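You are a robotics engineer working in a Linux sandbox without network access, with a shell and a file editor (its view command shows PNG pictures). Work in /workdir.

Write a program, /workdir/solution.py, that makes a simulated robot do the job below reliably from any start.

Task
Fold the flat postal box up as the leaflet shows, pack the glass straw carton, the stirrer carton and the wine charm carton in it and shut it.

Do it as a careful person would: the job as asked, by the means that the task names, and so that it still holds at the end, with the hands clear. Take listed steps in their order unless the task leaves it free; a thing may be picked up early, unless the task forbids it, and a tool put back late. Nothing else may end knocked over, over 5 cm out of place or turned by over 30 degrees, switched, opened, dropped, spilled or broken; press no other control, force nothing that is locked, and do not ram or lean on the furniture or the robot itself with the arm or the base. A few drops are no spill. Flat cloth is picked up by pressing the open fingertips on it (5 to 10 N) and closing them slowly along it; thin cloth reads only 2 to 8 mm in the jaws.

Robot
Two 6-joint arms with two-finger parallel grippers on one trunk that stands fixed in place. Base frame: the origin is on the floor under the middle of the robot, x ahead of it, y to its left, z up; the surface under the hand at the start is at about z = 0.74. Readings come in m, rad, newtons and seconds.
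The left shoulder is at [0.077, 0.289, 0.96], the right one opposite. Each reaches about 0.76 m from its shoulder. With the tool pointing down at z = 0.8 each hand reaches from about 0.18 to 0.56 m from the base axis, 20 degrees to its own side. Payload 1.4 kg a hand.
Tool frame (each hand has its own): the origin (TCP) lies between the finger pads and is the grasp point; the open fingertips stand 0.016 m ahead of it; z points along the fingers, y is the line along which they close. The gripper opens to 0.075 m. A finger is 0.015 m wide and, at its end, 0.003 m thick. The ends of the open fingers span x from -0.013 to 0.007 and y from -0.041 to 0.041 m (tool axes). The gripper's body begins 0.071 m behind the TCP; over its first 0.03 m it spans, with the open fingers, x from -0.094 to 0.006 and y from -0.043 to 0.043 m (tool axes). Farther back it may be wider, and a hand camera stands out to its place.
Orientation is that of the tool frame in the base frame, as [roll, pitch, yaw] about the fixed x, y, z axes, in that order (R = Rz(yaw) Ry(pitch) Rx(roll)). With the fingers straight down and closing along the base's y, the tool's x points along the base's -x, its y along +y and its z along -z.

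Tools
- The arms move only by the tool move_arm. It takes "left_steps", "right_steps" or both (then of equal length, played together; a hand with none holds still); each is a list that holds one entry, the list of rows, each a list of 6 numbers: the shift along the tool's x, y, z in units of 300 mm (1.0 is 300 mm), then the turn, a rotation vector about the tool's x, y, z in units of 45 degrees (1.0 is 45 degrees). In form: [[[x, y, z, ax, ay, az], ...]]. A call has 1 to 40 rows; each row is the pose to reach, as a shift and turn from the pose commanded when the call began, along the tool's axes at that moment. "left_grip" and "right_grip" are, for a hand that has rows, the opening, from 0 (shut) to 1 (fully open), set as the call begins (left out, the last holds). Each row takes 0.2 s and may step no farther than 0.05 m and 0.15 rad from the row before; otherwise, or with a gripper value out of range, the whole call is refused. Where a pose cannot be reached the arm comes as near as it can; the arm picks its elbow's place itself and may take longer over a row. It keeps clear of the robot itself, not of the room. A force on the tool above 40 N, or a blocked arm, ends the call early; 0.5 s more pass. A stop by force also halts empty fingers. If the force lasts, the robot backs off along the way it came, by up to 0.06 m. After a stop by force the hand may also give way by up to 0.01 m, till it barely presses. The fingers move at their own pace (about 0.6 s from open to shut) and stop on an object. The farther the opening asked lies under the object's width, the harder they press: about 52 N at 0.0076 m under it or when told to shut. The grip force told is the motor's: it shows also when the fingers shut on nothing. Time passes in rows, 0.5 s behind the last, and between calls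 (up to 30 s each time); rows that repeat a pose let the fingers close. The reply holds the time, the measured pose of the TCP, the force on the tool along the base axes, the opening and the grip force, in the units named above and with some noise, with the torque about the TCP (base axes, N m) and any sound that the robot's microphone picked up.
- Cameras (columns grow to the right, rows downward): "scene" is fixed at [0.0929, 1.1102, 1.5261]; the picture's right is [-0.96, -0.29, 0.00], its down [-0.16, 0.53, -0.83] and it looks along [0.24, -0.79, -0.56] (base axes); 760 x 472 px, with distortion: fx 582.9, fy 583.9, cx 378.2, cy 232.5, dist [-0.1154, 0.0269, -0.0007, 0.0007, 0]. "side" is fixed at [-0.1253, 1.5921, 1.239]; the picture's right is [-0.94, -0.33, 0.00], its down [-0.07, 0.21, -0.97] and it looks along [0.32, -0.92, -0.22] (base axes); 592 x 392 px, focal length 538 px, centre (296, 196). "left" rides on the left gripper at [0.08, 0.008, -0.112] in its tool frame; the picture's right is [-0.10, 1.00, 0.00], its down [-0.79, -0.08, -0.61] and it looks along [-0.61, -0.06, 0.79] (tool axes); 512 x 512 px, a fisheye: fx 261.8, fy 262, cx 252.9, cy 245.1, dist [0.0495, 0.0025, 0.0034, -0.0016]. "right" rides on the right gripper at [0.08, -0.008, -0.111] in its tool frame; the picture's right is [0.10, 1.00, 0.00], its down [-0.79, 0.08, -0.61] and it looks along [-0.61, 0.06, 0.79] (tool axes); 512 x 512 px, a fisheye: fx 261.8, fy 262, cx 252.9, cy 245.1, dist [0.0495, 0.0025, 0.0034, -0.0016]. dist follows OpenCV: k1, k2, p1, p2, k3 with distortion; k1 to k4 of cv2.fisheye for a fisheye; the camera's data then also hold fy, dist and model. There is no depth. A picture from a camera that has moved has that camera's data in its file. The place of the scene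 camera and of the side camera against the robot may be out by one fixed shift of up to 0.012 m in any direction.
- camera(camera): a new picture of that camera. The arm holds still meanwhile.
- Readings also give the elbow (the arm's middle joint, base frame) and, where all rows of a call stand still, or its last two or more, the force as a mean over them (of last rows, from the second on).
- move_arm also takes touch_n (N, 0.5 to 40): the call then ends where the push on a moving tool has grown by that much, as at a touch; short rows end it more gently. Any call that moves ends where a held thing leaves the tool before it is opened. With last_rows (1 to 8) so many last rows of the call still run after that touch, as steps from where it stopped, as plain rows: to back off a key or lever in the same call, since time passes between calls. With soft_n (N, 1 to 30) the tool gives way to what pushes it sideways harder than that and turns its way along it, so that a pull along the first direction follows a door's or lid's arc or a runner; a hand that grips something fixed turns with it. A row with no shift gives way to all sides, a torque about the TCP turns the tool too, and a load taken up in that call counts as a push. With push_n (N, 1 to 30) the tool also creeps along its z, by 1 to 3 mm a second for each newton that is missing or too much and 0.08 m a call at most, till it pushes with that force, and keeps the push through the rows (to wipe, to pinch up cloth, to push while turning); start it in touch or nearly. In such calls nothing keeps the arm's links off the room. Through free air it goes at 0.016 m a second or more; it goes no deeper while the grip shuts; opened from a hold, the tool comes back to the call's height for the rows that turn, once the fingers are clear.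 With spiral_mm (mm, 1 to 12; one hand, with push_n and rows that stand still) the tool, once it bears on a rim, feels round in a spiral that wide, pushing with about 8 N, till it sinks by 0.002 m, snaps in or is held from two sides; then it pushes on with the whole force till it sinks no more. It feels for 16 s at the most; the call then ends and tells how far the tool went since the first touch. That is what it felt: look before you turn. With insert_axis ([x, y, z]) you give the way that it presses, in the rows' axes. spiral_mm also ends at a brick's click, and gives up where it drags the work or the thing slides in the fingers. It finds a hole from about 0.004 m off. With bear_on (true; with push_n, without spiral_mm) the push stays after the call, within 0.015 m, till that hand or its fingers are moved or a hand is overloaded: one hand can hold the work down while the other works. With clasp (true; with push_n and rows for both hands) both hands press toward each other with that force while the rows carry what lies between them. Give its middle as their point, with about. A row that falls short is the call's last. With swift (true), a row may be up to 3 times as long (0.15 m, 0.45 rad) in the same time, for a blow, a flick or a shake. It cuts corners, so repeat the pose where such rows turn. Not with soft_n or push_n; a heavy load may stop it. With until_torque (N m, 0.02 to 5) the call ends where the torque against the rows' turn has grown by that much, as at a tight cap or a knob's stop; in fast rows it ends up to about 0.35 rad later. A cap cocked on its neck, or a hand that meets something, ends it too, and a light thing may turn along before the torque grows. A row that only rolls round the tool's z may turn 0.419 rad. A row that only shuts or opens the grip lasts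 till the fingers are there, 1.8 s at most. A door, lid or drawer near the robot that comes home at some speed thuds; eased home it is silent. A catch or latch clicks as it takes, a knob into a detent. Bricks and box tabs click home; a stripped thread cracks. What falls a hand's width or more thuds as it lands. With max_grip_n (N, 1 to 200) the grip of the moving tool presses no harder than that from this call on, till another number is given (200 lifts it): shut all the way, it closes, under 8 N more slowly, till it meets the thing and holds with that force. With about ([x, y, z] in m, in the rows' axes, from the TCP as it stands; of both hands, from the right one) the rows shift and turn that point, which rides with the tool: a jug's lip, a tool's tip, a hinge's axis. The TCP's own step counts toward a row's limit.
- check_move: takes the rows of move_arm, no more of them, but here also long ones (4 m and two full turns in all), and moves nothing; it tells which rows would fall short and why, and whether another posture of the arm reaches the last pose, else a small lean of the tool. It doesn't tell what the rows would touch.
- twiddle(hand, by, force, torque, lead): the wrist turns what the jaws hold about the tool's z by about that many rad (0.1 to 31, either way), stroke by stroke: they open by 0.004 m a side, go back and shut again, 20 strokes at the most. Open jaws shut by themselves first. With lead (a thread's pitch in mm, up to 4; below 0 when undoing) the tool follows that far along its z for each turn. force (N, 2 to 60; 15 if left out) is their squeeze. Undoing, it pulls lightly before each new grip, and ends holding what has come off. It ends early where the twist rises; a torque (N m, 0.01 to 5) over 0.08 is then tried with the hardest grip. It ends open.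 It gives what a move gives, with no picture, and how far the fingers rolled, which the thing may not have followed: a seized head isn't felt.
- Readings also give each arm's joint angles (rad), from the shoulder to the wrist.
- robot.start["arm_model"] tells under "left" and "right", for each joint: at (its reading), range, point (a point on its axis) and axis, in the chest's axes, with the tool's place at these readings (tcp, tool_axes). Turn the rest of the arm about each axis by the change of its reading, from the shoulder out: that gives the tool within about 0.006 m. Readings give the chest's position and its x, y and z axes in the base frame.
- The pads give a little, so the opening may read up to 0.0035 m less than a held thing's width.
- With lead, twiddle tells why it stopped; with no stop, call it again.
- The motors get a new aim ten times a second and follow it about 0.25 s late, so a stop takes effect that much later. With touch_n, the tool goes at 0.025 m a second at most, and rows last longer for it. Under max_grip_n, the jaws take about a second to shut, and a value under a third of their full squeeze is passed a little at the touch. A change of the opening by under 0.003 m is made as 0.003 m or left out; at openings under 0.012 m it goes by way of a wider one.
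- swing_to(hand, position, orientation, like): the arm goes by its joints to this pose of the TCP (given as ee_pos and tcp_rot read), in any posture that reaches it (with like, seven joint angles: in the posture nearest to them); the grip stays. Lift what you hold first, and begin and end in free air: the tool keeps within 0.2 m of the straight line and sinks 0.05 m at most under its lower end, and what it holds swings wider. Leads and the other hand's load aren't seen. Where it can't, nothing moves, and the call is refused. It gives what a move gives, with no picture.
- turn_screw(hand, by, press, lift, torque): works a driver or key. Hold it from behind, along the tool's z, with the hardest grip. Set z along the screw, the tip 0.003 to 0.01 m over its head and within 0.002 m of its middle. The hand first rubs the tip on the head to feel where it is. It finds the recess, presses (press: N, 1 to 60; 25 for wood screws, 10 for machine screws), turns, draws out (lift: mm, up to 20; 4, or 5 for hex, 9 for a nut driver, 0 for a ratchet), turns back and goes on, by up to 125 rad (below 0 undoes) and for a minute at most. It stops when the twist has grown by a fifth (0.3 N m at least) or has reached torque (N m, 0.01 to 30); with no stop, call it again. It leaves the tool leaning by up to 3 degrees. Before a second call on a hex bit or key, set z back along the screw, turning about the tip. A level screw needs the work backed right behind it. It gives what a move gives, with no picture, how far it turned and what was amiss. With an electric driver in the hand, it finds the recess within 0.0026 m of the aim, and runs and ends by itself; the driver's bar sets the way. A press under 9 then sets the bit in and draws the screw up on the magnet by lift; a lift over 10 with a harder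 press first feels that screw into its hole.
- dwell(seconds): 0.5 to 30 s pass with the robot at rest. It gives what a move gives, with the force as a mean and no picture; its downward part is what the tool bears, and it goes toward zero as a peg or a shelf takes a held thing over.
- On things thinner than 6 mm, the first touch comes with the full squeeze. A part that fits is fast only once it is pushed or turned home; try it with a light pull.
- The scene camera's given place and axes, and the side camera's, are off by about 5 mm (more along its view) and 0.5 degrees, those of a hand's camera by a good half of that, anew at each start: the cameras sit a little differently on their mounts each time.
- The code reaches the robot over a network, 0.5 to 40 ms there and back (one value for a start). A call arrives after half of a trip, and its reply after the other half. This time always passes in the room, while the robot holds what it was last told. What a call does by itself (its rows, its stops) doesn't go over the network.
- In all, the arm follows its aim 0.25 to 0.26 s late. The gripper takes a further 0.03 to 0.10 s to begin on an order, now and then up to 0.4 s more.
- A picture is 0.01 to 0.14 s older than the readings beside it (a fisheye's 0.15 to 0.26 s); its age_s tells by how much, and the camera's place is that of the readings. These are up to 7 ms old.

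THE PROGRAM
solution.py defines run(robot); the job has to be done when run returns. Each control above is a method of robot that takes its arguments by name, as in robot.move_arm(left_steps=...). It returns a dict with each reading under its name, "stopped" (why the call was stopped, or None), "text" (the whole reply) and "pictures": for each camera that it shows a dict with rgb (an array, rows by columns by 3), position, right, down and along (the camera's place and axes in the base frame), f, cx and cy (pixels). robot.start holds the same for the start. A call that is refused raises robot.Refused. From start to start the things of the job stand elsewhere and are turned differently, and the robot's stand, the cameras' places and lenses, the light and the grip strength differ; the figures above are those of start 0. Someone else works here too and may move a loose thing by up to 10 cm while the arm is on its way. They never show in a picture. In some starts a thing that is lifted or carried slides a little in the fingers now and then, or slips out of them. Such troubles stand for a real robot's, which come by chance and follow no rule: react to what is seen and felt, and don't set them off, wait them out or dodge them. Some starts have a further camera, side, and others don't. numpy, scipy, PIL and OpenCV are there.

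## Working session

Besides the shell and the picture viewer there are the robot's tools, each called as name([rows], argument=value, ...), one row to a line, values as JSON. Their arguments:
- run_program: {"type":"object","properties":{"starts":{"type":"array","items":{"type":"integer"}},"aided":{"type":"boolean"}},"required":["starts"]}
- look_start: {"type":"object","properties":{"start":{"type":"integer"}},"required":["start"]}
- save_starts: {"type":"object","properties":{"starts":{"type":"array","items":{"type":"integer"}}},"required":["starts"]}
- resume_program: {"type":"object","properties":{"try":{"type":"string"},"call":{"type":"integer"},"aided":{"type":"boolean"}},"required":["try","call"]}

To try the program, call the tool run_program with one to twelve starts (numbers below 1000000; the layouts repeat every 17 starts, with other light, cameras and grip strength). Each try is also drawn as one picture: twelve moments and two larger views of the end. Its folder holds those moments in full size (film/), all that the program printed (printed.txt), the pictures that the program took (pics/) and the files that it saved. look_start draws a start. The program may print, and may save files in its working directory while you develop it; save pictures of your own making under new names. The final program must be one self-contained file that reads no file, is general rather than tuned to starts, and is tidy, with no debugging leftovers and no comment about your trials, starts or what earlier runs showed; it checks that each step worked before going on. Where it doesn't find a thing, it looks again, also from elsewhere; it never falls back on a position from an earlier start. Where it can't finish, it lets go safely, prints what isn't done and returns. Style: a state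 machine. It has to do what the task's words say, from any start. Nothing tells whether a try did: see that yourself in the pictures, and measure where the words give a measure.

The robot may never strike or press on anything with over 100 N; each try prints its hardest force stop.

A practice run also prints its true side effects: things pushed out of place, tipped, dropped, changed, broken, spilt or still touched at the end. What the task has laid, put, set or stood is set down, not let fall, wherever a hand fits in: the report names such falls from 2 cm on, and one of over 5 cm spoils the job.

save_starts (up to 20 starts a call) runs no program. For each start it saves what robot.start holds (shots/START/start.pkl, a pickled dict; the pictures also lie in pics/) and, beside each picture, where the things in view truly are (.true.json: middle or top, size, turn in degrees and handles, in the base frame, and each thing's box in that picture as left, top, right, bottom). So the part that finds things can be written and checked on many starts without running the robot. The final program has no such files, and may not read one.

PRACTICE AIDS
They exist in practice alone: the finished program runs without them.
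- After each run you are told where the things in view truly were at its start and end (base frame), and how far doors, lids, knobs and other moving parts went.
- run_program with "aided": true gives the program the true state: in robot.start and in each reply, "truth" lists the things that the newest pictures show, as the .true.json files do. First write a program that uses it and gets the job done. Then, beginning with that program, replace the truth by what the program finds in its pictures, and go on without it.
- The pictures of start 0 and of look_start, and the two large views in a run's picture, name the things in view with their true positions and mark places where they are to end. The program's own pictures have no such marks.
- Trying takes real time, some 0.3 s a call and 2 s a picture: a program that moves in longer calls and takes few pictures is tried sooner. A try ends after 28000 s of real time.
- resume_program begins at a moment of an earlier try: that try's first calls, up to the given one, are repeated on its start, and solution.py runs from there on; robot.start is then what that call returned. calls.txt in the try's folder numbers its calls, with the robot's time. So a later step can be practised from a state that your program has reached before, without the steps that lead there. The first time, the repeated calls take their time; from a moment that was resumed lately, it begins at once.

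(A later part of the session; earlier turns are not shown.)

```bash
cd /workdir/src; cat d1_camera.py d2_edges.py d3_tracker.py
```

```text
# ======================================================================== pictures

LENS = np.array([0.08, 0, -0.112])
CARD_TINT = np.array([0.22, 0.4])
SCALES = (1, 2, 4)


def sample(image, pixels):
    """The image's values at pixels (..., 2); 0 outside it."""
    flat = pixels.reshape(-1, 2).astype(np.float32)
    values = cv2.remap(image, np.resize(flat, (len(flat) // 500 + 1, 500, 2)), None, cv2.INTER_LINEAR)
    return values.reshape(-1, *image.shape[2:])[:len(flat)].reshape(pixels.shape[:-1] + image.shape[2:])


def blur(image, sigma):
    return cv2.GaussianBlur(image.astype(np.float32), (0, 0), sigma)


def shrunk(mask, pixels):
    return cv2.erode(np.uint8(mask), cv2.getStructuringElement(cv2.MORPH_ELLIPSE, (2 * pixels + 1,) * 2)) > 0


def grown(mask, pixels):
    return ~shrunk(~mask, pixels)


class View:
    """A picture, the pose of its camera, and what its pixels show.

    `shade` is the logarithm of brightness. `tint` holds the logarithms of red over green and of green over blue,
    freed of the camera's cast.
    """

    def __init__(self, name, picture, arms):
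        self.name = name
        self.given = pose(picture['position'], frame(np.array(picture['along']), np.array(picture['right'])))
        self.pose = arms[name].camera_correction(arms[name].faults) @ self.given if name in arms else self.given
        self.focus = np.array([picture['f'], picture.get('fy', picture['f'])])
        self.centre = np.array([picture['cx'], picture['cy']])
        k = picture.get('dist', np.zeros(5))
        if picture.get('model') == 'fisheye':
            self.angles = np.linspace(0, 1.6, 200)
            self.radii = self.angles * np.polyval([*k[::-1], 1], self.angles ** 2)
        else:
            self.angles = np.linspace(0, 0.9, 200)
            self.radii = np.tan(self.angles) * np.polyval([k[4], k[1], k[0], 1], np.tan(self.angles) ** 2)
        self.rgb = picture['rgb'].astype(np.float32) + 4
        self.open = ~self.covered(arms.values()) & grown(blur(self.rgb.max(2), 2) > 22, 1)
        self.shade, self.tint = np.log(self.rgb.mean(2)), -np.diff(np.log(blur(self.rgb, 0.8)))
        spots = self.project(np.mgrid[0.25:0.6:30j, -0.05:0.45:30j, TABLE:TABLE:1j].reshape(3, -1).T)
        spots = spots[self.shows(self.open, spots)]
        if len(spots):
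            self.tint -= np.float32(np.median(sample(self.tint, spots), 0) - CARD_TINT)

    @property
    def eye(self):
        return self.pose[:3, 3]

    def project(self, points):
        local = (points - self.eye) @ self.pose[:3, :3]
        aside = norm(local[..., :2]) + 1e-9
        radius = np.interp(np.arctan2(aside, local[..., 2]), self.angles, self.radii)
        return local[..., :2] * (radius / aside)[..., None] * self.focus + self.centre

    def rays(self, pixels):
        aside = (pixels - self.centre) / self.focus
        radius = norm(aside)[..., None] + 1e-9
        angle = np.interp(radius, self.radii, self.angles)
        return np.concatenate([aside / radius * np.sin(angle), np.cos(angle)], -1) @ self.pose[:3, :3].T

    def on_level(self, pixels, height):
        rays = self.rays(pixels)
        return self.eye + rays * (height - self.eye[2]) / np.minimum(rays[..., 2:], -0.01)

    @staticmethod
    def shows(mask, pixels):
        return sample(np.uint8(mask), pixels) > 0

    def covered(self, arms):
        """The pixels that the arms hide."""
        height, width = self.rgb.shape[:2]
        balls = np.vstack([arm.true_balls for arm in arms]) - self.eye
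        radii = np.tile(RADII + np.interp(RADII, [0.002, 0.012, 0.019], [0, 0.006, 0]), len(arms))
        radii += 0.002 + 0.025 * norm(balls)
        far = norm(balls) > radii + 0.005
        rays = self.rays(np.stack(np.meshgrid(np.arange(1.5, width, 4), np.arange(1.5, height, 4)), -1))
        inside = (rays @ unit(balls[far]).T - np.sqrt(1 - (radii / norm(balls))[far] ** 2)).max(-1)
        return cv2.resize(inside, (width, height)) > 0

    @cached_property
    def brown(self):
        """The pixels that show card or wood."""
        red, yellow = np.moveaxis(blur(self.tint, 1), -1, 0)
        return self.open & (red + yellow > 0.33) & (red > 0.04) & (yellow > 0.15) & (yellow < red + 0.32)

    @cached_property
    def slopes(self):
        """Slopes of shade, redness and depth of colour; curvatures of shade at three scales; and where they hold."""
        valid = shrunk(grown(self.brown, 2), 3) & self.open
        planes = np.dstack([self.shade, self.tint[..., 0], self.tint.sum(2)])
        filled = blur(planes * valid[..., None], 4) / (blur(valid, 4)[..., None] + 1e-6)
        shade, red, depth = np.moveaxis(np.where(valid[..., None], planes, filled), -1, 0)

        def derivative(plane, sigma, dx, dy):
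            return cv2.Sobel(blur(plane, sigma), -1, dx, dy, ksize=1 if dx * dy == 0 else 3) * (
                sigma ** (dx + dy) / (4 if dx * dy else 1 if dx + dy == 2 else 2))

        first = [derivative(plane, sigma, *order) for plane, sigma in ((shade, 1), (red, 1.8), (depth, 1.3))
                 for order in ((1, 0), (0, 1))]
        second = [derivative(shade, sigma, *order) for sigma in SCALES for order in ((2, 0), (1, 1), (0, 2))]
        return cv2.merge(first + second + [np.float32(shrunk(valid, 2))])

    @cached_property
    def cardness(self):
        """From -1 on wood to 1 on card, which is less red than the wood near it, or of a deeper colour in shade."""
        def local(plane, mask, sigma):
            return ndimage.uniform_filter(plane * mask, sigma) / (ndimage.uniform_filter(np.float32(mask), sigma) + 1e-4)

        red, depth = local(self.tint[..., 0], self.brown, 7), local(self.tint.sum(2), self.brown, 5)
        lit = self.brown & (depth < 0.8)
        paler = local(red - 0.3 * depth, lit, 220) - (red - 0.3 * depth)
        values = np.clip(np.maximum(paler / 0.015, (depth - 0.8) / 0.1), -1, 1)
        return np.float32(np.where(self.brown, values, -0.5 * self.open))
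# ======================================================================== the box's edges in a picture

CUT, FOLD, SLOT = range(3)
Pieces = namedtuple('Pieces', 'panel parent sort middle half')


def _pieces():
    """Short straight pieces of the blank's cut edges, creases and slots; each runs clockwise round its panel."""
    def on_crease(name, ends):
        return np.abs((ends - PANELS[name].crease) @ cross(UP, PANELS[name].axis)).max() < 0.0002

    lines = [('floor', SLOT, np.array([[-0.0699, 0.057 * side - 0.013, 0], [-0.0699, 0.057 * side + 0.013, 0]]))
             for side in (1, -1)]
    for name, panel in PANELS.items():
        corners = np.c_[panel.outline, np.zeros(len(panel.outline))]
        if cv2.contourArea(np.float32(panel.outline), True) > 0:
            corners = corners[::-1]
        for ends in np.stack([corners, np.roll(corners, -1, 0)], 1):
            if not any(on_crease(child, ends) for child in HINGES if PANELS[child].parent == name):
                lines.append((name, FOLD if panel.parent and on_crease(name, ends) else CUT, ends))
    rows = []
    for name, sort, (a, b) in lines:
        count = int(norm(b - a) / 0.015 + 0.6)
        rows += [(NUMBER[name], NUMBER[PANELS[name].parent or name], sort,
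                  a + (b - a) * (k + 0.5) / count + UP * CARD / 2, (b - a) / count / 2) for k in range(count)]
    return Pieces(*map(np.array, zip(*rows)))


def _blank():
    """For each millimetre of the flat blank, the number of its panel."""
    numbers = np.full((700, 700), -1, np.int16)
    for number, panel in enumerate(PANELS.values()):
        cv2.fillPoly(numbers, [np.int32((panel.outline[:, ::-1] * 1000 + 350) * 8)], number, shift=3)
    return numbers


PIECES, BLANK = _pieces(), _blank()


def cast(eye, rays, poses):
    """How far rays (states, n, 3) go till they meet a panel (states, panels, 4, 4), and which one that is."""
    axes = poses[..., :3, :3]
    eyes, rays = (eye - poses[..., None, :3, 3]) @ axes, rays[:, None] @ axes
    reach = (CARD / 2 - eyes[..., 2]) / (rays[..., 2] + 1e-12)
    cells = np.clip((eyes[..., :2] + rays[..., :2] * reach[..., None]) * 1000 + 350.5, 0, len(BLANK) - 1).astype(int)
    reach[(BLANK[cells[..., 0], cells[..., 1]] != np.arange(len(PANELS))[:, None]) | (reach < 0)] = np.inf
    return reach.min(1), reach.argmin(1)


DAYLIGHT = np.array([0.77, 0.19, 1])
RIM_BAND, SLIT, CREASE, CONTRAST, PLAIN = range(5)

# For each look of an edge, how much the cues speak for it (as log odds). The columns: the change of shade as it is
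# expected, and either way; the changes of redness and of depth of colour; darkness; ripple; and a constant.
EVIDENCE = np.array([[0.0, 0.0, 1.13, 0.0, 0.8, 1.09, -1.84],
                     [0.0, 0.0, 0.0, 0.0, 1.6, 0.0, -1.01],
                     [0.0, 0.0, 0.0, 0.0, 1.2, 0.0, -0.87],
                     [1.67, 0.0, 0.0, 0.29, 0.0, 0.0, -2.09],
                     [0.0, 1.63, 0.79, 0.0, 0.0, -0.64, -1.45]])


def shade_of(normals):
    return np.log(0.37 + 0.63 * np.maximum(normals @ DAYLIGHT, 0))


class Edges:
    """The pieces that a view would show of the box in some states (states, panels, 4, 4), and how they would look."""

    def __init__(self, view, poses, chosen=slice(None)):
        panel, parent, sort, middle, half = (column[chosen] for column in PIECES)
        own = poses[:, panel]
        middle, half = apply(own, middle[:, None])[..., 0, :], (own[..., :3, :3] @ half[..., None])[..., 0]
        normal, other = own[..., :3, 2], poses[:, parent][..., :3, 2]
        outward, back, distance = unit(cross(normal, half)), unit(view.eye - middle), norm(view.eye - middle)
        across = unit(cross(back, half))
        across *= np.sign(dot(across, outward))[..., None]

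        def beside(offset):
            """The normal of the face that is seen there, its distance from the piece's panel, and if it is wood."""
            rays = unit(middle + across * offset - view.eye)
            reach, met = cast(view.eye, rays, poses)
            normals, wood = np.take_along_axis(poses[..., :3, 2], met[..., None], 1), reach > 9
            normals = np.where(wood[..., None], UP, normals * -np.sign(dot(normals, rays))[..., None])
            return normals, np.abs(dot(view.eye + rays * np.minimum(reach, 9)[..., None] - middle, normal)), wood

        (near, near_gap, near_wood), (far, far_gap, far_wood) = beside(-0.0028), beside(0.0028)
        flush = (dot(near, far) > 0.985) & (np.maximum(near_gap, far_gap) < 0.002)
        contrast, wood = shade_of(far) - shade_of(near), far_wood * 1 - near_wood
        band = (sort == CUT) & (dot(outward, back) > 0.1) & ~flush
        look = np.select([np.abs(contrast) > 0.3, (sort == FOLD) & (wood == 0), flush, band],
                         [CONTRAST, CREASE, SLIT, RIM_BAND], PLAIN)
        width = np.select([look == CREASE, band, sort == SLOT], [0.005, CARD * dot(outward, back), 0.004], 0.0015)

        # The line that shows lies on one of the card's faces; a cut face is dark, and joins the darker side.
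        hollow = np.where(np.minimum(dot(normal, back), dot(other, back)) > 0, 1, -1)
        corner = (normal + other) * (hollow / np.maximum(1 + dot(normal, other), 0.8))[..., None]
        face = np.sign(dot(normal, back)) * np.where(band, -np.sign(contrast) * (look == CONTRAST), 1)
        point = middle + np.where((sort == FOLD)[:, None], corner, normal * face[..., None]) * CARD / 2

        seen = (cast(view.eye, unit(point - view.eye), poses)[0] > norm(point - view.eye) - 0.002)
        seen &= flush | (sort != SLOT)
        self.view, (self.state, piece) = view, np.nonzero(seen)
        self.panel, self.point, self.look = panel[piece], point[seen], look[seen]
        self.piece = np.arange(len(PIECES.panel))[chosen][piece]
        self.contrast, self.wood = np.clip(contrast[seen] / 0.4, -1, 1), wood[seen]
        self.pixel = view.project(self.point)
        self.along = view.project(self.point + half[seen]) - self.pixel
        sideways = view.project(self.point + across[seen] * 0.001) - self.pixel
        self.normal = unit(self.along[:, ::-1] * [1, -1] + 1e-9)
        self.normal *= np.sign(dot(self.normal, sideways))[:, None]
        self.sigma = (width * view.focus[0] / distance)[seen] * 0.45

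    def cues(self, offsets):
        """The cues (pieces, offsets, cues) with the pieces shifted sideways by some pixels, and where they hold."""
        pixels = self.pixel[:, None] + self.normal[:, None] * offsets[:, None]
        values = sample(self.view.slopes, pixels + np.multiply.outer([-0.8, -0.4, 0, 0.4, 0.8], self.along[:, None]))
        x, y = np.float32(self.normal.T[..., None])
        ripple = np.abs(values[..., 0] * y - values[..., 1] * x).mean(0)
        values = values.mean(0)
        shade, red, depth = (values[..., k] * x + values[..., k + 1] * y for k in (0, 2, 4))
        shares = [np.interp(self.sigma, SCALES, row)[:, None] for row in np.eye(3)]
        dark = sum(share * (values[..., k] * x * x + 2 * values[..., k + 1] * x * y + values[..., k + 2] * y * y)
                   for k, share in zip((6, 9, 12), shares))
        contrast, wood = self.contrast[:, None], self.wood[:, None] * (1 - np.abs(self.contrast[:, None]))
        cues = [np.arcsinh(shade / 0.03) * contrast, np.arcsinh(np.abs(shade) / 0.015), np.arcsinh(red / 0.006) * wood,
                np.arcsinh(depth / 0.025) * -contrast, np.arcsinh(dark / np.where(self.look == CREASE, 0.008, 0.03)[:, None]), np.arcsinh(ripple / 0.015), 1 + 0 * shade]
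        return np.stack(cues, -1), values[..., 15] > 0.99

    def odds(self, offsets):
        """The log odds (pieces, offsets) that a piece lies so many pixels aside; 0 where the picture does not tell."""
        cues, valid = self.cues(offsets)
        return (cues @ EVIDENCE[self.look][..., None])[..., 0] * valid

    def score(self):
        """The log odds that each piece lies where it is expected, give or take a pixel."""
        return tolerant(self.odds(np.array([-1, 0, 1])).max(1) - 0.3) * (self.odds(np.zeros(1))[:, 0] != 0)

    def levers(self):
        """How many pixels each piece moves sideways for a twist (shift, turn about the base's origin)."""
        slopes = dot(self.view.project(self.point + np.eye(3)[:, None] * 1e-4) - self.pixel, self.normal).T / 1e-4
        return np.hstack([slopes, cross(self.point, slopes)])
# ======================================================================== tracking the box
# One state holds the box's place, its angles, the faults of both arms, and a picture's own error of pose.

PLACE, ANGLES, WOBBLE = slice(0, 3), slice(3, 17), slice(53, 59)
FAULTS = {'left': slice(17, 35), 'right': slice(35, 53)}
ANGLE = {name: 3 + number for number, name in enumerate(HINGES)}
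CARRIES = np.array([[name in with_children(parent) for parent in ['floor'] * 3 + HINGES] for name in PANELS])
HAND_WOBBLE, FIXED_WOBBLE = np.repeat([0.0005, 0.002], 3), np.repeat([0.009, 0.009], 3)
DRIFT = np.r_[[0.4] * 3, [1] * 3, [0.4] * 3, np.zeros(9)] * 1e-3

Match = namedtuple('Match', 'state covariance edges odds')


def angles_in(state):
    return dict(zip(HINGES, state[ANGLES]))


def poses_in(state):
    return on_table(state[PLACE]) @ panel_poses(angles_in(state))


def tolerant(odds, sigma=0):
    """Log odds that allow for a piece being hidden by something unforeseen, or lying some pixels aside."""
    ratios = np.exp(np.minimum(odds, 3.5))
    return np.log(0.15 + 0.85 * (ndimage.gaussian_filter1d(ratios, sigma) if sigma else ratios))


def peaks(offsets, odds, window):
    """For each piece, the offset and height of its best peak within about that window."""
    rows = np.arange(len(odds))
    best = (odds - 0.5 * (offsets / window) ** 2)[:, 1:-1].argmax(1) + 1
    for _ in range(3):
        best = np.clip(best + np.argmax([odds[rows, best + k] - 1e-6 * k * k for k in (-1, 0, 1)], 0) - 1,
                       1, len(offsets) - 2)
    before, top, after = (odds[rows, best + k] for k in (-1, 0, 1))
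    return offsets[best] + np.clip((before - after) / np.minimum(before - 2 * top + after, -1e-6) / 2, -1, 1), top


def quality(match):
    """The mean log odds of the pieces that were in view, drawn toward 0 where these are few."""
    return match.odds.sum() / (np.count_nonzero(match.odds) + 20)


class Tracker:
    """Fits the model of the box to the edges in pictures, and learns the arms' faults as it does so."""

    def __init__(self, arms):
        self.arms, self.random = arms, np.random.default_rng(0)
        self.state = np.r_[np.zeros(17), USUAL_FAULTS, USUAL_FAULTS, np.zeros(6)]
        self.covariance = np.diag(np.r_[np.ones(3), np.full(14, 0.15), FAULT_SPREAD, FAULT_SPREAD, np.ones(6)] ** 2)
        self.doubts = {}

    def set(self, index, value, spread):
        """Forget what was known of that part of the state."""
        index = np.r_[index]
        self.state[index], self.covariance[index], self.covariance[:, index] = value, 0, 0
        self.loosen(index, spread)

    def loosen(self, index, spread):
        self.covariance[np.r_[index], np.r_[index]] += np.square(spread)

    def camera_pose(self, view, state):
        arm = self.arms.get(view.name)
        correction = arm.camera_correction(state[FAULTS[view.name]]) if arm else np.eye(4)
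        return correction @ view.given @ nudge(state[WOBBLE])

    def twists(self, view):
        """For each part of the state, how it moves the panels that it carries, or the world before the camera."""
        twists, poses = np.zeros((len(self.state), 6)), poses_in(self.state)
        twists[0, :3], twists[1, :3] = X, Y
        for index, (panel, matrix) in enumerate(zip(PANELS.values(), poses), 2):
            point, axis = (panel.crease, panel.axis) if panel.parent else (NOTHING, UP)
            turn = np.radians(matrix[:3, :3] @ axis)
            twists[index] = np.r_[cross(apply(matrix, point), turn), turn]
        back = inverse(self.camera_pose(view, self.state))
        for index in np.r_[FAULTS.get(view.name, WOBBLE), WOBBLE]:
            change = self.camera_pose(view, self.state + np.eye(len(self.state))[index] * 1e-6) @ back
            twists[index] = -1e6 * change[[0, 1, 2, 2, 0, 1], [3, 3, 3, 1, 2, 0]]
        return twists

    def edges(self, view, state, twists):
        """The edges of all panels whose angle is not in doubt, and how they move with the state."""
        view.pose = self.camera_pose(view, state)
        unsure = CARRIES[:, [ANGLE[name] for name in self.doubts]].any(1)
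        edges = Edges(view, poses_in(state)[None], ~unsure[PIECES.panel])
        slopes = edges.levers() @ twists.T
        slopes[:, :ANGLES.stop] *= CARRIES[edges.panel]
        return edges, slopes

    def climb(self, edges, slopes, reach):
        """Among steps of about 1 along each column of `slopes`, the one that brings the pieces on the most edges."""
        offsets = np.arange(-reach, reach + 1)
        odds, rows = edges.odds(offsets), np.arange(len(slopes))
        mean, root = np.zeros(slopes.shape[1]), np.eye(slopes.shape[1])
        for _ in range(5):
            steps = mean + self.random.standard_normal((500, len(mean))) @ root.T
            blurred = tolerant(odds, max(0.25 * np.median(norm(slopes @ root)), 0.8))
            columns = np.clip(np.rint(steps @ slopes.T).astype(int) + reach, 0, 2 * reach)
            best = steps[np.argsort(0.5 * dot(steps, steps) - 0.5 * blurred[rows, columns].sum(1))[:40]]
            mean, root = best[:12].mean(0), np.linalg.cholesky(0.8 * np.cov(best.T) + 0.08 * root @ root.T)
        return mean

    def match(self, view):
        """The state that fits a view best, beside what is known already. The tracker itself stays as it is."""
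        self.set(WOBBLE, 0, HAND_WOBBLE if view.name in self.arms else FIXED_WOBBLE)
        root, twists = np.linalg.cholesky(self.covariance), self.twists(view)
        step = np.zeros(len(root))
        for share in (1, 0.35, 0.12):
            edges, slopes = self.edges(view, self.state + root @ step, twists)
            slopes = (slopes @ root * share) * (edges.odds(np.zeros(1)) != 0)
            spread = np.percentile(np.r_[norm(slopes), 0], 90)
            if spread < 1.5:
                break
            main = np.linalg.eigh(slopes.T @ slopes)[1][:, -8:]
            step += main @ self.climb(edges, slopes @ main, int(min(3 * spread, 55)) + 2) * share
        offsets = np.arange(-6., 7)
        for window in (2.5, 1.5, 1.2):
            edges, slopes = self.edges(view, self.state + root @ step, twists)
            slopes, (found, heights) = slopes @ root, peaks(offsets, edges.odds(offsets), window)
            wanted = found + slopes @ step
            for _ in range(4):
                weights = np.clip(heights / 2, 0, 1) / (1 + ((wanted - slopes @ step) / window) ** 2) ** 2
                information = np.eye(len(root)) + slopes.T @ (slopes * weights[:, None])
                step = np.linalg.solve(information, slopes.T @ (weights * wanted))
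        state = self.state + root @ step
        edges, _ = self.edges(view, state, twists)
        return Match(state, root @ np.linalg.solve(information, root.T), edges, edges.score())

    def accept(self, view, match):
        self.state, self.covariance, view.pose = match.state, match.covariance, self.camera_pose(view, match.state)
        for hand, arm in self.arms.items():
            arm.faults = self.state[FAULTS[hand]].copy()

    def places_of_card(self, views, places):
        """The few places at which the box would cover most of what has the colour of card."""
        cells = np.argwhere(BLANK[::30, ::30] >= 0) * 30
        flat = np.c_[cells / 1000 - 0.35, np.zeros(len(cells))]
        card = apply(panel_poses(angles_in(self.state))[BLANK[tuple(cells.T)]], flat[:, None])[:, 0]
        wood = np.mgrid[-0.3:0.4:0.025, -0.25:0.25:0.025, :1].reshape(3, -1).T
        wood = wood[np.abs(cdist(wood[:, :2], card[:, :2]).min(1) - 0.04) < 0.012]
        weights = np.r_[np.full(len(card), 1 / len(card)), np.full(len(wood), -1 / len(wood))]
        rating = np.zeros(places.shape[:-1])
        for view, k in product(views, range(len(places))):
            rating[k] += sample(view.cardness, view.project(apply(on_table(places[k]), np.vstack([card, wood])))) @ weights
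        tops = rating == ndimage.maximum_filter(rating, 3, mode='nearest')
        return places[tops][np.argsort(-rating[tops])[:8]]

    def search(self, views, places):
        """Look for the box at all these places (headings, xs, ys, 3); returns whether it was found."""
        state, covariance, results = self.state.copy(), self.covariance.copy(), []
        for place in self.places_of_card(views, places):
            self.set(PLACE, place, [0.025, 0.025, 6])
            results += [(quality(match), view, match) for view in views for match in [self.match(view)]]
        best, view, match = max(results, key=lambda result: result[0])
        self.state, self.covariance = state, covariance
        if best > GOOD_MATCH:
            self.accept(view, match)
        return best > GOOD_MATCH

    def scan(self, name, views):
        """The likeliest angle of a hinge that is in doubt, and the chance that it lies within a few degrees."""
        carried = CARRIES[:, ANGLE[name]]
        unsure = CARRIES[:, [ANGLE[other] for other in self.doubts if other != name and carried[NUMBER[other]]]].any(1)
        chosen = carried[PIECES.panel] & ~unsure[np.where(PIECES.sort == FOLD, PIECES.parent, PIECES.panel)]
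        tried = np.arange(-20, 130, 1.0 if name in ('back', 'lid') else 2.0)
        angles, box = angles_in(self.state), on_table(self.state[PLACE])
        poses = box @ np.array([panel_poses({**angles, name: angle}) for angle in tried])
        odds = np.log(0.05 + np.exp(-0.5 * ((tried - self.doubts[name]) / 10) ** 2))
        for view in views:
            edges = Edges(view, poses, chosen)
            odds += 0.6 * np.bincount(edges.state, edges.score(), len(tried))
        best, chances = tried[odds.argmax()], np.exp(odds - odds.max())
        return best, chances[np.abs(tried - best) < 7].sum() / chances.sum()


GOOD_MATCH = 0.5
```

```bash
cd /workdir/src; cat e_motion.py f_planner.py
```

```text
# ======================================================================== motion

PARK = {hand: Way([0.37, 0.08 + 0.31 * side, 1.03], about(Y, -20) @ DOWN) for hand, side in SIDE.items()}


def rows_between(start, end):
    """Commanded poses from start to end, each within what one row may do."""
    change = inverse(start) @ end
    shift, turn = change[:3, 3], rotation_vector(change[:3, :3])
    count = int(max(norm(shift) / 0.048, norm(turn) / 0.145)) + 1
    return [start @ nudge(np.r_[shift, turn] * (k + 1) / count) for k in range(count)]


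def row_of(change):
    return np.r_[change[:3, 3] / 0.3, rotation_vector(change[:3, :3]) / (np.pi / 4)].tolist()


class Hands:
    """Moves the two arms: round what stands on the table, and against the card with a given force."""

    def __init__(self, robot, scene):
        self.robot, self.scene, self.arms = robot, scene, scene.arms
        self.time, self.heard = robot.start['time'], ''
        self.random = np.random.default_rng(0)

    def __getitem__(self, hand):
        return self.arms[hand]

    def call(self, control, **arguments):
        try:
            reply = getattr(self.robot, control)(**arguments)
        except self.robot.Refused as refusal:
            raise Trouble(f'{control} was refused: {refusal}') from refusal
        self.time = reply['time']
        self.heard += str(reply.get('heard', ''))
        for arm in self.arms.values():
            arm.read(reply)
        return reply

    def wait(self, seconds):
        self.call('dwell', seconds=seconds)

    def picture(self, camera):
        return self.robot.camera(camera=camera)['pictures'][camera]

    def move(self, paths, grips=None, step=0.025, turn=0.1, sense=None, **options):
        """Take each hand through its list of ways; `grips` are openings that are set as the move begins."""
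        commands = {}
        for hand, ways in paths.items():
            arm, poses = self[hand], [self[hand].command]
            for goal in ways:
                for way in arm.way.steps_to(goal, step, turn):
                    poses += rows_between(poses[-1], arm.aim(way, sense))
            commands[hand] = poses[1:]
        self.play(commands, grips or {}, options)

    def play(self, commands, grips, options):
        """Send commanded poses to the robot. A panel that leaves the jaws is no reason to stop."""
        while commands:
            count = max(map(len, commands.values()))
            commands = {hand: poses + poses[-1:] * (count - len(poses)) for hand, poses in commands.items()}
            arguments, done = dict(options), min(count, 40)
            for hand, poses in commands.items():
                arguments[hand + '_steps'] = [[row_of(row) for row in inverse(self[hand].command) @ poses[:done]]]
                self[hand].command = poses[done - 1]
                if hand in grips:
                    self[hand].grip = grips[hand]
                    arguments[hand + '_grip'] = grips[hand] / WIDE
            reply, grips = self.call('move_arm', **arguments), {}
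            stopped = reply['stopped'] or ''
            if 'left the tool' in stopped and not self.scene.carried:
                done = min(int(re.search(r'row (\d+)', stopped)[1]), done) - 1
                commands = {hand: commands[hand][done:] if hand in commands else [arm.command]
                            for hand, arm in self.arms.items()}
                for hand, arm in self.arms.items():
                    arm.command, arm.adrift = arm.reading, True
                    commands[hand][:1] = rows_between(arm.reading, commands[hand][0])
                continue
            self.check(reply)
            commands = {hand: poses[done:] for hand, poses in commands.items() if done < count}

    def check(self, reply):
        """Raise Trouble if the call was stopped or an arm fell well short of a row."""
        if reply['stopped']:
            for arm in self.arms.values():
                arm.forget_aim()
            raise Trouble(reply['stopped'])
        for shift, turn in re.findall(r'short by ([\d.]+) m and ([\d.]+) rad', reply['text']):
            for arm in self.arms.values():
                arm.adrift = True
            if float(shift) > 0.02 or float(turn) > 0.12:
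                raise Trouble('an arm fell short of its way')

    def grip(self, hand, opening, force=200):
        self.play({hand: [self[hand].command] * 3}, {hand: opening}, {'max_grip_n': force})

    def settle(self, hand):
        """Give the arm its aim outright, since shifts from an unknown command would keep its error."""
        arm = self[hand]
        command = arm.aim(arm.way)
        like = np.insert(arm.joints, 2, 0).tolist()
        orientation = Rotation.from_matrix(command[:3, :3]).as_euler('xyz').tolist()
        reply = self.call('swing_to', hand=hand, position=command[:3, 3].tolist(), orientation=orientation, like=like)
        arm.command, arm.adrift = command, False
        self.check(reply)

    def route(self, hand, goal, opening):
        """Ways to the goal that keep clear of the box, the other arm and everything else."""
        scene, start = self.scene, self[hand].way
        other, panels = self[OTHER[hand]].balls, scene.box @ panel_poses(scene.angles)

        def clearance(joints):
            balls, radii = arm_balls(hand, joints, opening), RADII
            between_arms = apart(balls, other) - 0.015
            if scene.carried:
                load = apply(links_at(hand, joints).tool, scene.carried.balls)
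                balls, radii = np.hstack([balls, load]), np.r_[RADII, [0.015] * load.shape[1]]
            gaps = np.minimum(panel_gaps(balls, panels).min(1), np.minimum(scene.room.gaps(balls), balls[..., 2] - TABLE))
            return np.minimum((gaps - radii).min(1), between_arms), balls[:, 0]

        def raised(way, shift):
            return np.clip(solve_arm(hand, way.shifted(shift).tool)[0], LIMITS[0] + 0.08, LIMITS[1] - 0.08)

        def detours():
            yield []
            park = raised(PARK[hand], NOTHING)
            for height in (0.05, 0.11, 0.18):
                first, last = raised(start, UP * height), raised(goal, UP * height)
                yield from ([first], [last], [first, last], [first, park, last])
            for k in range(150):
                shifts = self.random.normal([0, 0.04 * SIDE[hand], 0.1], 0.06, (2, 3))
                yield [raised(start, shifts[0])] + [park] * (k % 2) + [raised(goal, shifts[1])]

        ends = solve_arm(hand, np.array([start.tool, goal.tool]))[0]
        end_gaps, end_tips = clearance(ends)
        for detour in detours():
            corners, path = [ends[0], *detour, ends[1]], []
            for a, b in zip(corners, corners[1:]):
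                count = int(np.abs((b - a) * [1.5, 1.5, 1.3, 1, 1, 0.6]).max() / 0.07) + 1
                path += list(np.linspace(a, b, count + 1)[1:])
            gaps, tips = clearance(np.array(path))
            needed = np.minimum(0.022, (end_gaps + 0.2 * cdist(tips, end_tips)).min(1)) - 0.003
            if (gaps >= needed).all():
                tools = links_at(hand, np.array(path)).tool
                return [Way(apply(tool, goal.at), tool[:3, :3], at=goal.at) for tool in tools]
        raise Trouble(f'there is no free way for the {hand} arm')

    def travel(self, hand, goal, opening=None):
        arm = self[hand]
        if opening is not None and opening < arm.grip:
            self.grip(hand, opening)
        grips = {} if opening in (None, arm.grip) else {hand: opening}
        ways = self.route(hand, goal, max(arm.opening, opening or 0))
        self.move({hand: ways}, grips, step=0.04, turn=0.14)
        if arm.adrift:
            self.settle(hand)

    def park(self, hand):
        if norm(self[hand].way.tool - PARK[hand].tool).max() > 0.002:
            self.travel(hand, PARK[hand])

    def press(self, hand, way):
        """Come down on a way from above, gently, and then push with its force."""
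        above = [way.shifted(UP * height) for height in (0.012, 0.005, 0.001)]
        self.move({hand: above + [way.pushing(-UP * 3), way]})

    def lift(self, hand, height=0.06):
        way = self[hand].way.shifted()
        self.move({hand: [way, way, way.shifted(UP * height)]})

    def follow(self, hand, stops, leeway, step=0.008):
        """Go through the stops, and make up for the arm's give by up to `leeway` along each of the box's axes."""
        arm, axes, ahead = self[hand], self.scene.box[:3, :3], np.zeros(3)
        for stop in stops:
            most = np.array(leeway(stop))
            for attempt in range(5):
                ahead = np.clip(ahead, -most, most)
                grips = {} if stop.opening == arm.grip else {hand: stop.opening}
                self.move({hand: [stop.way.adjusted(axes @ ahead)]}, grips, step=step)
                error = (arm.point - stop.way.point) @ axes
                ahead -= 0.7 * error
                if norm(error[most > 0.01]) < 0.004 + 0.001 * attempt:
                    break

    def push_round(self, hand, stops, name, step=0.006, keep=0.6, most=8):
        """Turn a panel through the stops, in steps from where the hand has got to, with the force that it takes.

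        Returns whether the hand came to the end without slipping off.
        """
        arm, ways = self[hand], [stop.way for stop in stops]
        normals = [self.scene.box[:3, :3] @ hinge(name, stop.angles).normal for stop in stops]
        marks = np.cumsum([0] + [norm(b.point - apply(a.tool, b.at)) for a, b in zip(ways, ways[1:])])
        end = marks[-1]

        def place(distance):
            position = np.interp(distance, marks, np.arange(len(ways)))
            i = min(int(position), len(ways) - 2)
            share = position - i
            return ways[i].toward(ways[i + 1], share), unit(normals[i] * (1 - share) + normals[i + 1] * share)

        aim, extra, offset = 0, 0, NOTHING
        for count in range(int(end / step * 1.6) + 12):
            way, normal = place(aim)
            before, after = place(min(aim, end - 0.002) - 0.004)[0], place(aim + 0.002)[0]
            tangent = unit(after.point - apply(before.tool, after.at))
            sense = (solve_arm(hand, after.tool)[0] - solve_arm(hand, before.tool)[0]) / 0.002 if count else None
            self.move({hand: [way.adjusted(offset, normal * extra)]}, step=step * 1.5, sense=sense)
            lag = (way.point - arm.point) @ tangent
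            aside = arm.point - way.point + lag * tangent
            if norm(aside) > 0.016 or lag < -0.025:
                return False
            if aim == end and lag < 0.003:
                return True
            if count:
                stiffness = 1 / ((jacobian(hand, arm.joints)[:, :3] @ normal) ** 2 / STIFFNESS).sum()
                extra = np.clip(extra + 0.6 * max(200, stiffness) * lag, -3, most)
            offset, aim = aside * keep, min(max(aim - lag, 0) + step, end)
        return False


# ======================================================================== the planner
# A step offers each hand many options, as stops in the box's frame. The planner picks those that
# the arms reach and that leave the most room, and finds a better place for the box if there are none.

Stop = namedtuple('Stop', 'phase way opening angles')
Option = namedtuple('Option', 'merit touch stops detail', defaults=[None])
Fits = namedtuple('Fits', 'numbers merits rooms shares balls')
Plan = namedtuple('Plan', 'score worker holder')
LEAST_ROOM, AMPLE_ROOM = 0.003, 0.02
THINGS = 'things'


def rating(merits, rooms):
    return np.where(rooms > LEAST_ROOM, merits + np.minimum(rooms / AMPLE_ROOM, 1), -np.inf)


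class Stance:
    """An option that a hand has taken up; `share` is the part of the forces that the arm is strong enough for."""

    def __init__(self, hand, option, share):
        self.hand, self.option, self.share = hand, option, share

    def path(self, scene):
        """The stops by their phase, for the box as it is now."""
        path = defaultdict(list)
        for stop in self.option.stops(scene.angles):
            way = stop.way.adjusted(NOTHING, stop.way.force * (self.share - 1)).within(scene.box)
            path[stop.phase].append(stop._replace(way=way))
        return path


def ways_of(*phases):
    return [stop.way for stops in phases for stop in stops]


class Choices:
    """The options of one hand in which its gripper clears the box, as arrays over option and stop."""

    def __init__(self, options, angles, presses=False):
        paths = [list(option.stops(angles)) for option in options]

        def table(value):
            return np.array([[value(stop) for stop in path] for path in paths])

        tools, openings = table(lambda stop: stop.way.tool), table(lambda stop: stop.opening)
        poses, wrenches = table(lambda stop: panel_poses(stop.angles)), table(lambda stop: stop.way.wrench)
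        balls = gripper_balls(tools, openings)
        gaps = panel_gaps(balls.astype(np.float32), poses.astype(np.float32)).min(1) - GRIPPER[:, 3]
        touched = np.array([[name in option.touch for name in PANELS] for option in options])
        gaps[..., :FINGERS] += np.where(touched, 1, 0.004)[..., None]
        rooms = np.minimum(gaps.min((1, 2)), (balls[..., 2] - GRIPPER[:, 3])[..., FINGERS:].min((1, 2)))
        kept = np.flatnonzero(rooms > LEAST_ROOM)
        self.options, self.presses = [options[number] for number in kept], presses
        self.merits, self.rooms = np.array([option.merit for option in self.options]), rooms[kept]
        self.tools, self.openings, self.poses, self.wrenches = tools[kept], openings[kept], poses[kept], wrenches[kept]
        self.together = np.array([stop.phase not in ('above', 'alone') for stop in paths[0]])
        self.among_things = THINGS in options[0].touch

    def hopes(self, hand, boxes):
        """For poses of the box, a rating that no option passes there."""
        stops = np.unique(np.linspace(0, self.together.sum() - 1, 4).astype(int))
        margins = solve_arm(hand, boxes[:, None, None] @ self.tools[:, self.together][:, stops])[1].min(2)
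        return rating(self.merits, np.minimum(self.rooms, 0.1 * margins)).max(1, initial=-np.inf)

    def fits(self, hand, box, room, most):
        """The best options with the box at that pose, the very best first."""
        joints, margins = solve_arm(hand, box @ self.tools)
        numbers = np.flatnonzero(0.1 * margins.min(1) > LEAST_ROOM)
        joints, merits, shares = joints[numbers], self.merits[numbers], np.ones(len(numbers))
        wrenches = self.wrenches[numbers] @ np.kron(np.eye(2), box[:3, :3].T)
        jacobians = jacobian(hand, joints)
        gives = (jacobians @ wrenches[..., None])[..., 0] / STIFFNESS
        if self.presses:
            shares = np.minimum(1, 0.1 / norm(gives[:, 1, None] @ jacobians[:, 1, :, :3])[:, 0])
            merits = merits + 2 * (shares - 1)
        loaded = joints + gives * shares[:, None, None]
        rooms = np.minimum(self.rooms[numbers], 0.1 * np.minimum(margins[numbers], limit_margin(loaded)).min(1))
        best = np.argsort(-rating(merits, rooms))[:most]
        numbers, joints, loaded = numbers[best], joints[best], loaded[best]

        balls = arm_balls(hand, joints, self.openings[numbers])
        links = slice(len(GRIPPER), len(GRIPPER) + 3)
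        around = room.gaps(balls) - RADII
        around[..., :FINGERS] += 1 if self.among_things else 0.004
        beyond_edge = np.where(balls[..., 0, 2] < TABLE + 0.008, room.behind_edge(balls[..., 0, :]), 1)
        to_panels = panel_gaps(balls[..., links, :], box @ self.poses[numbers]).min(2) - RADII[links]
        over_table = (balls[..., 2] - RADII - TABLE)[..., FINGERS:]
        rooms = np.min([rooms[best], beyond_edge.min(1)] + [g.min((1, 2)) for g in (around, to_panels, over_table)], 0)

        hardest = norm(self.wrenches[..., :3]).sum(0).argmax()
        pushing = arm_balls(hand, loaded[:, [hardest]], self.openings[numbers][:, [hardest]])
        balls = np.concatenate([balls[:, self.together], pushing], 1)
        ratings = rating(merits[best], rooms)
        order = np.argsort(-ratings)[:np.isfinite(ratings).sum()]
        return Fits(numbers[order], merits[best][order], rooms[order], shares[best][order], balls[order])

    def stance(self, hand, fits, index):
        return Stance(hand, self.options[fits.numbers[index]], fits.shares[index])


class Step:
    """The choices of the working hand and of the one that holds the box, and the place that suits them best."""

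    def __init__(self, work, hold=None, home=None, hands=tuple(SIDE), in_line=0):
        self.work, self.hold, self.home, self.hands, self.in_line = work, hold, home, hands, in_line

    def hopes(self, boxes):
        return np.max([self.work.hopes(hand, boxes) + (self.hold.hopes(OTHER[hand], boxes) if self.hold else 1)
                       for hand in self.hands], 0)

    def plan(self, box, room, least=-np.inf):
        """The best plan that scores more than `least`, or None."""
        best = None
        for hand in self.hands:
            workers = self.work.fits(hand, box, room, 40)
            if len(workers.numbers):
                plans = self.pairs(hand, workers, box, room, least) if self.hold else self.alone(hand, workers)
                for plan in plans:
                    if plan.score > least:
                        best, least = plan, plan.score
        return best

    def alone(self, hand, workers):
        yield Plan(rating(workers.merits, workers.rooms)[0] + 1, self.work.stance(hand, workers, 0), None)

    def pairs(self, hand, workers, box, room, least):
        """Ever better plans in which the other hand holds the box, clear of the working one."""
        holders = self.hold.fits(OTHER[hand], box, room, 300)
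        hopes, sideways = rating(holders.merits, holders.rooms), self.hold.tools[holders.numbers, 1, 1, 3]
        for index, score in enumerate(rating(workers.merits, workers.rooms)):
            offsets = self.in_line * np.abs(sideways - self.work.tools[workers.numbers[index], -1, 1, 3])
            for first in range(0, len(hopes), 20):
                if score + hopes[first] <= least:
                    break
                part = slice(first, first + 20)
                spare = apart(holders.balls[part], workers.balls[index, ::-2]).min(1) - 0.02
                scores = score + rating(holders.merits[part], np.minimum(holders.rooms[part], spare)) - offsets[part]
                if scores.max() > least:
                    least = scores.max()
                    yield Plan(least, self.work.stance(hand, workers, index),
                               self.hold.stance(OTHER[hand], holders, first + scores.argmax()))


def place_of(box):
    return np.array([box[0, 3], box[1, 3], azimuth(box[:3, 0])])


def places_between(start, goals, count=25):
    change = goals - start
    change[..., 2] = wrap(change[..., 2])
    return start + change[..., None, :] * np.linspace(0, 1, count)[:, None]


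def effort(start, goals):
    """How far the outer parts of the box have to go between places."""
    return np.hypot(norm((goals - start)[..., :2]), np.radians(wrap((goals - start)[..., 2])) * 0.2)


class Ground:
    """The places to which the box can be slid."""

    def __init__(self, scene):
        self.room, self.outline, self.here = scene.room, outline_points(scene.angles), place_of(scene.box)
        self.margin = min(0.02, self.clearance(self.here) - 0.003)

    def clearance(self, places):
        boxes = on_table(places)
        floor = apply(boxes, np.c_[PANELS['floor'].outline, np.zeros(4)])
        return np.minimum(self.room.gaps(apply(boxes, self.outline)).min(-1), self.room.behind_edge(floor).min(-1))

    def stations(self, home):
        """Free places round `home`, the nearest first."""
        shifts = product(np.arange(-8, 9) * 0.025, np.arange(-14, 9) * 0.025, np.arange(-180, 180, 12))
        places = np.array(list(shifts)) + home
        places = places[self.clearance(places) > 0.02]
        return places[np.argsort(effort(home, places))]

    def path_to(self, goal):
        """Places on a free way to the goal, straight or round one corner; None if there is no such way."""
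        corners = np.vstack([(self.here + places_between(self.here, goal)[-1]) / 2, self.stations(goal)])
        corners = corners[np.argsort(effort(self.here, corners) + effort(goal, corners), kind='stable')]
        for some in np.array_split(corners[:3000], 30):
            paths = np.hstack([places_between(self.here, some, 15), places_between(goal, some, 15)[:, -2::-1]])
            free = self.clearance(paths).min(1) > self.margin
            if free.any():
                return paths[free.argmax()]
        return None


def better_place(step, scene, least):
    """The way to a place where the step scores more than `least`, after a charge for being far from its home."""
    ground, best = Ground(scene), None
    places = ground.stations(step.home)
    for some in np.array_split(places[:1500], 10):
        charges = 4 * effort(step.home, some)
        hopes = step.hopes(on_table(some)) - charges if len(some) else []
        for index in np.argsort(hopes)[::-1][:8]:
            plan = hopes[index] > least and step.plan(on_table(some[index]), scene.room, least + charges[index])
            path = ground.path_to(some[index]) if plan else None
            if path is not None:
                best, least = path, plan.score - charges[index] + 0.05
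        if best is not None and least > 1 - charges.max():
            break
    return best


def best_slide(choices, places, scene):
    """The grip in which one hand takes the box farthest along the places, and the places that it gets to."""
    slides = []
    for hand in SIDE:
        fits = choices.fits(hand, scene.box, scene.room, 20)
        for index, number in enumerate(fits.numbers):
            joints, margins = solve_arm(hand, on_table(places)[:, None] @ choices.tools[number])
            gaps = (scene.room.gaps(arm_balls(hand, joints, choices.openings[number])) - RADII).min(-1)
            rooms = np.minimum.accumulate(np.minimum(0.1 * margins, gaps).min(1))
            count = np.count_nonzero(rooms > 2 * LEAST_ROOM)
            if count > 2:
                score = 6 * count / len(places) + rating(fits.merits[index], min(fits.rooms[index], rooms[count - 1]))
                slides.append((score, choices.stance(hand, fits, index), places[:count]))
    if not slides:
        raise Trouble('no hand can slide the box')
    return max(slides, key=lambda slide: slide[0])[1:]
```

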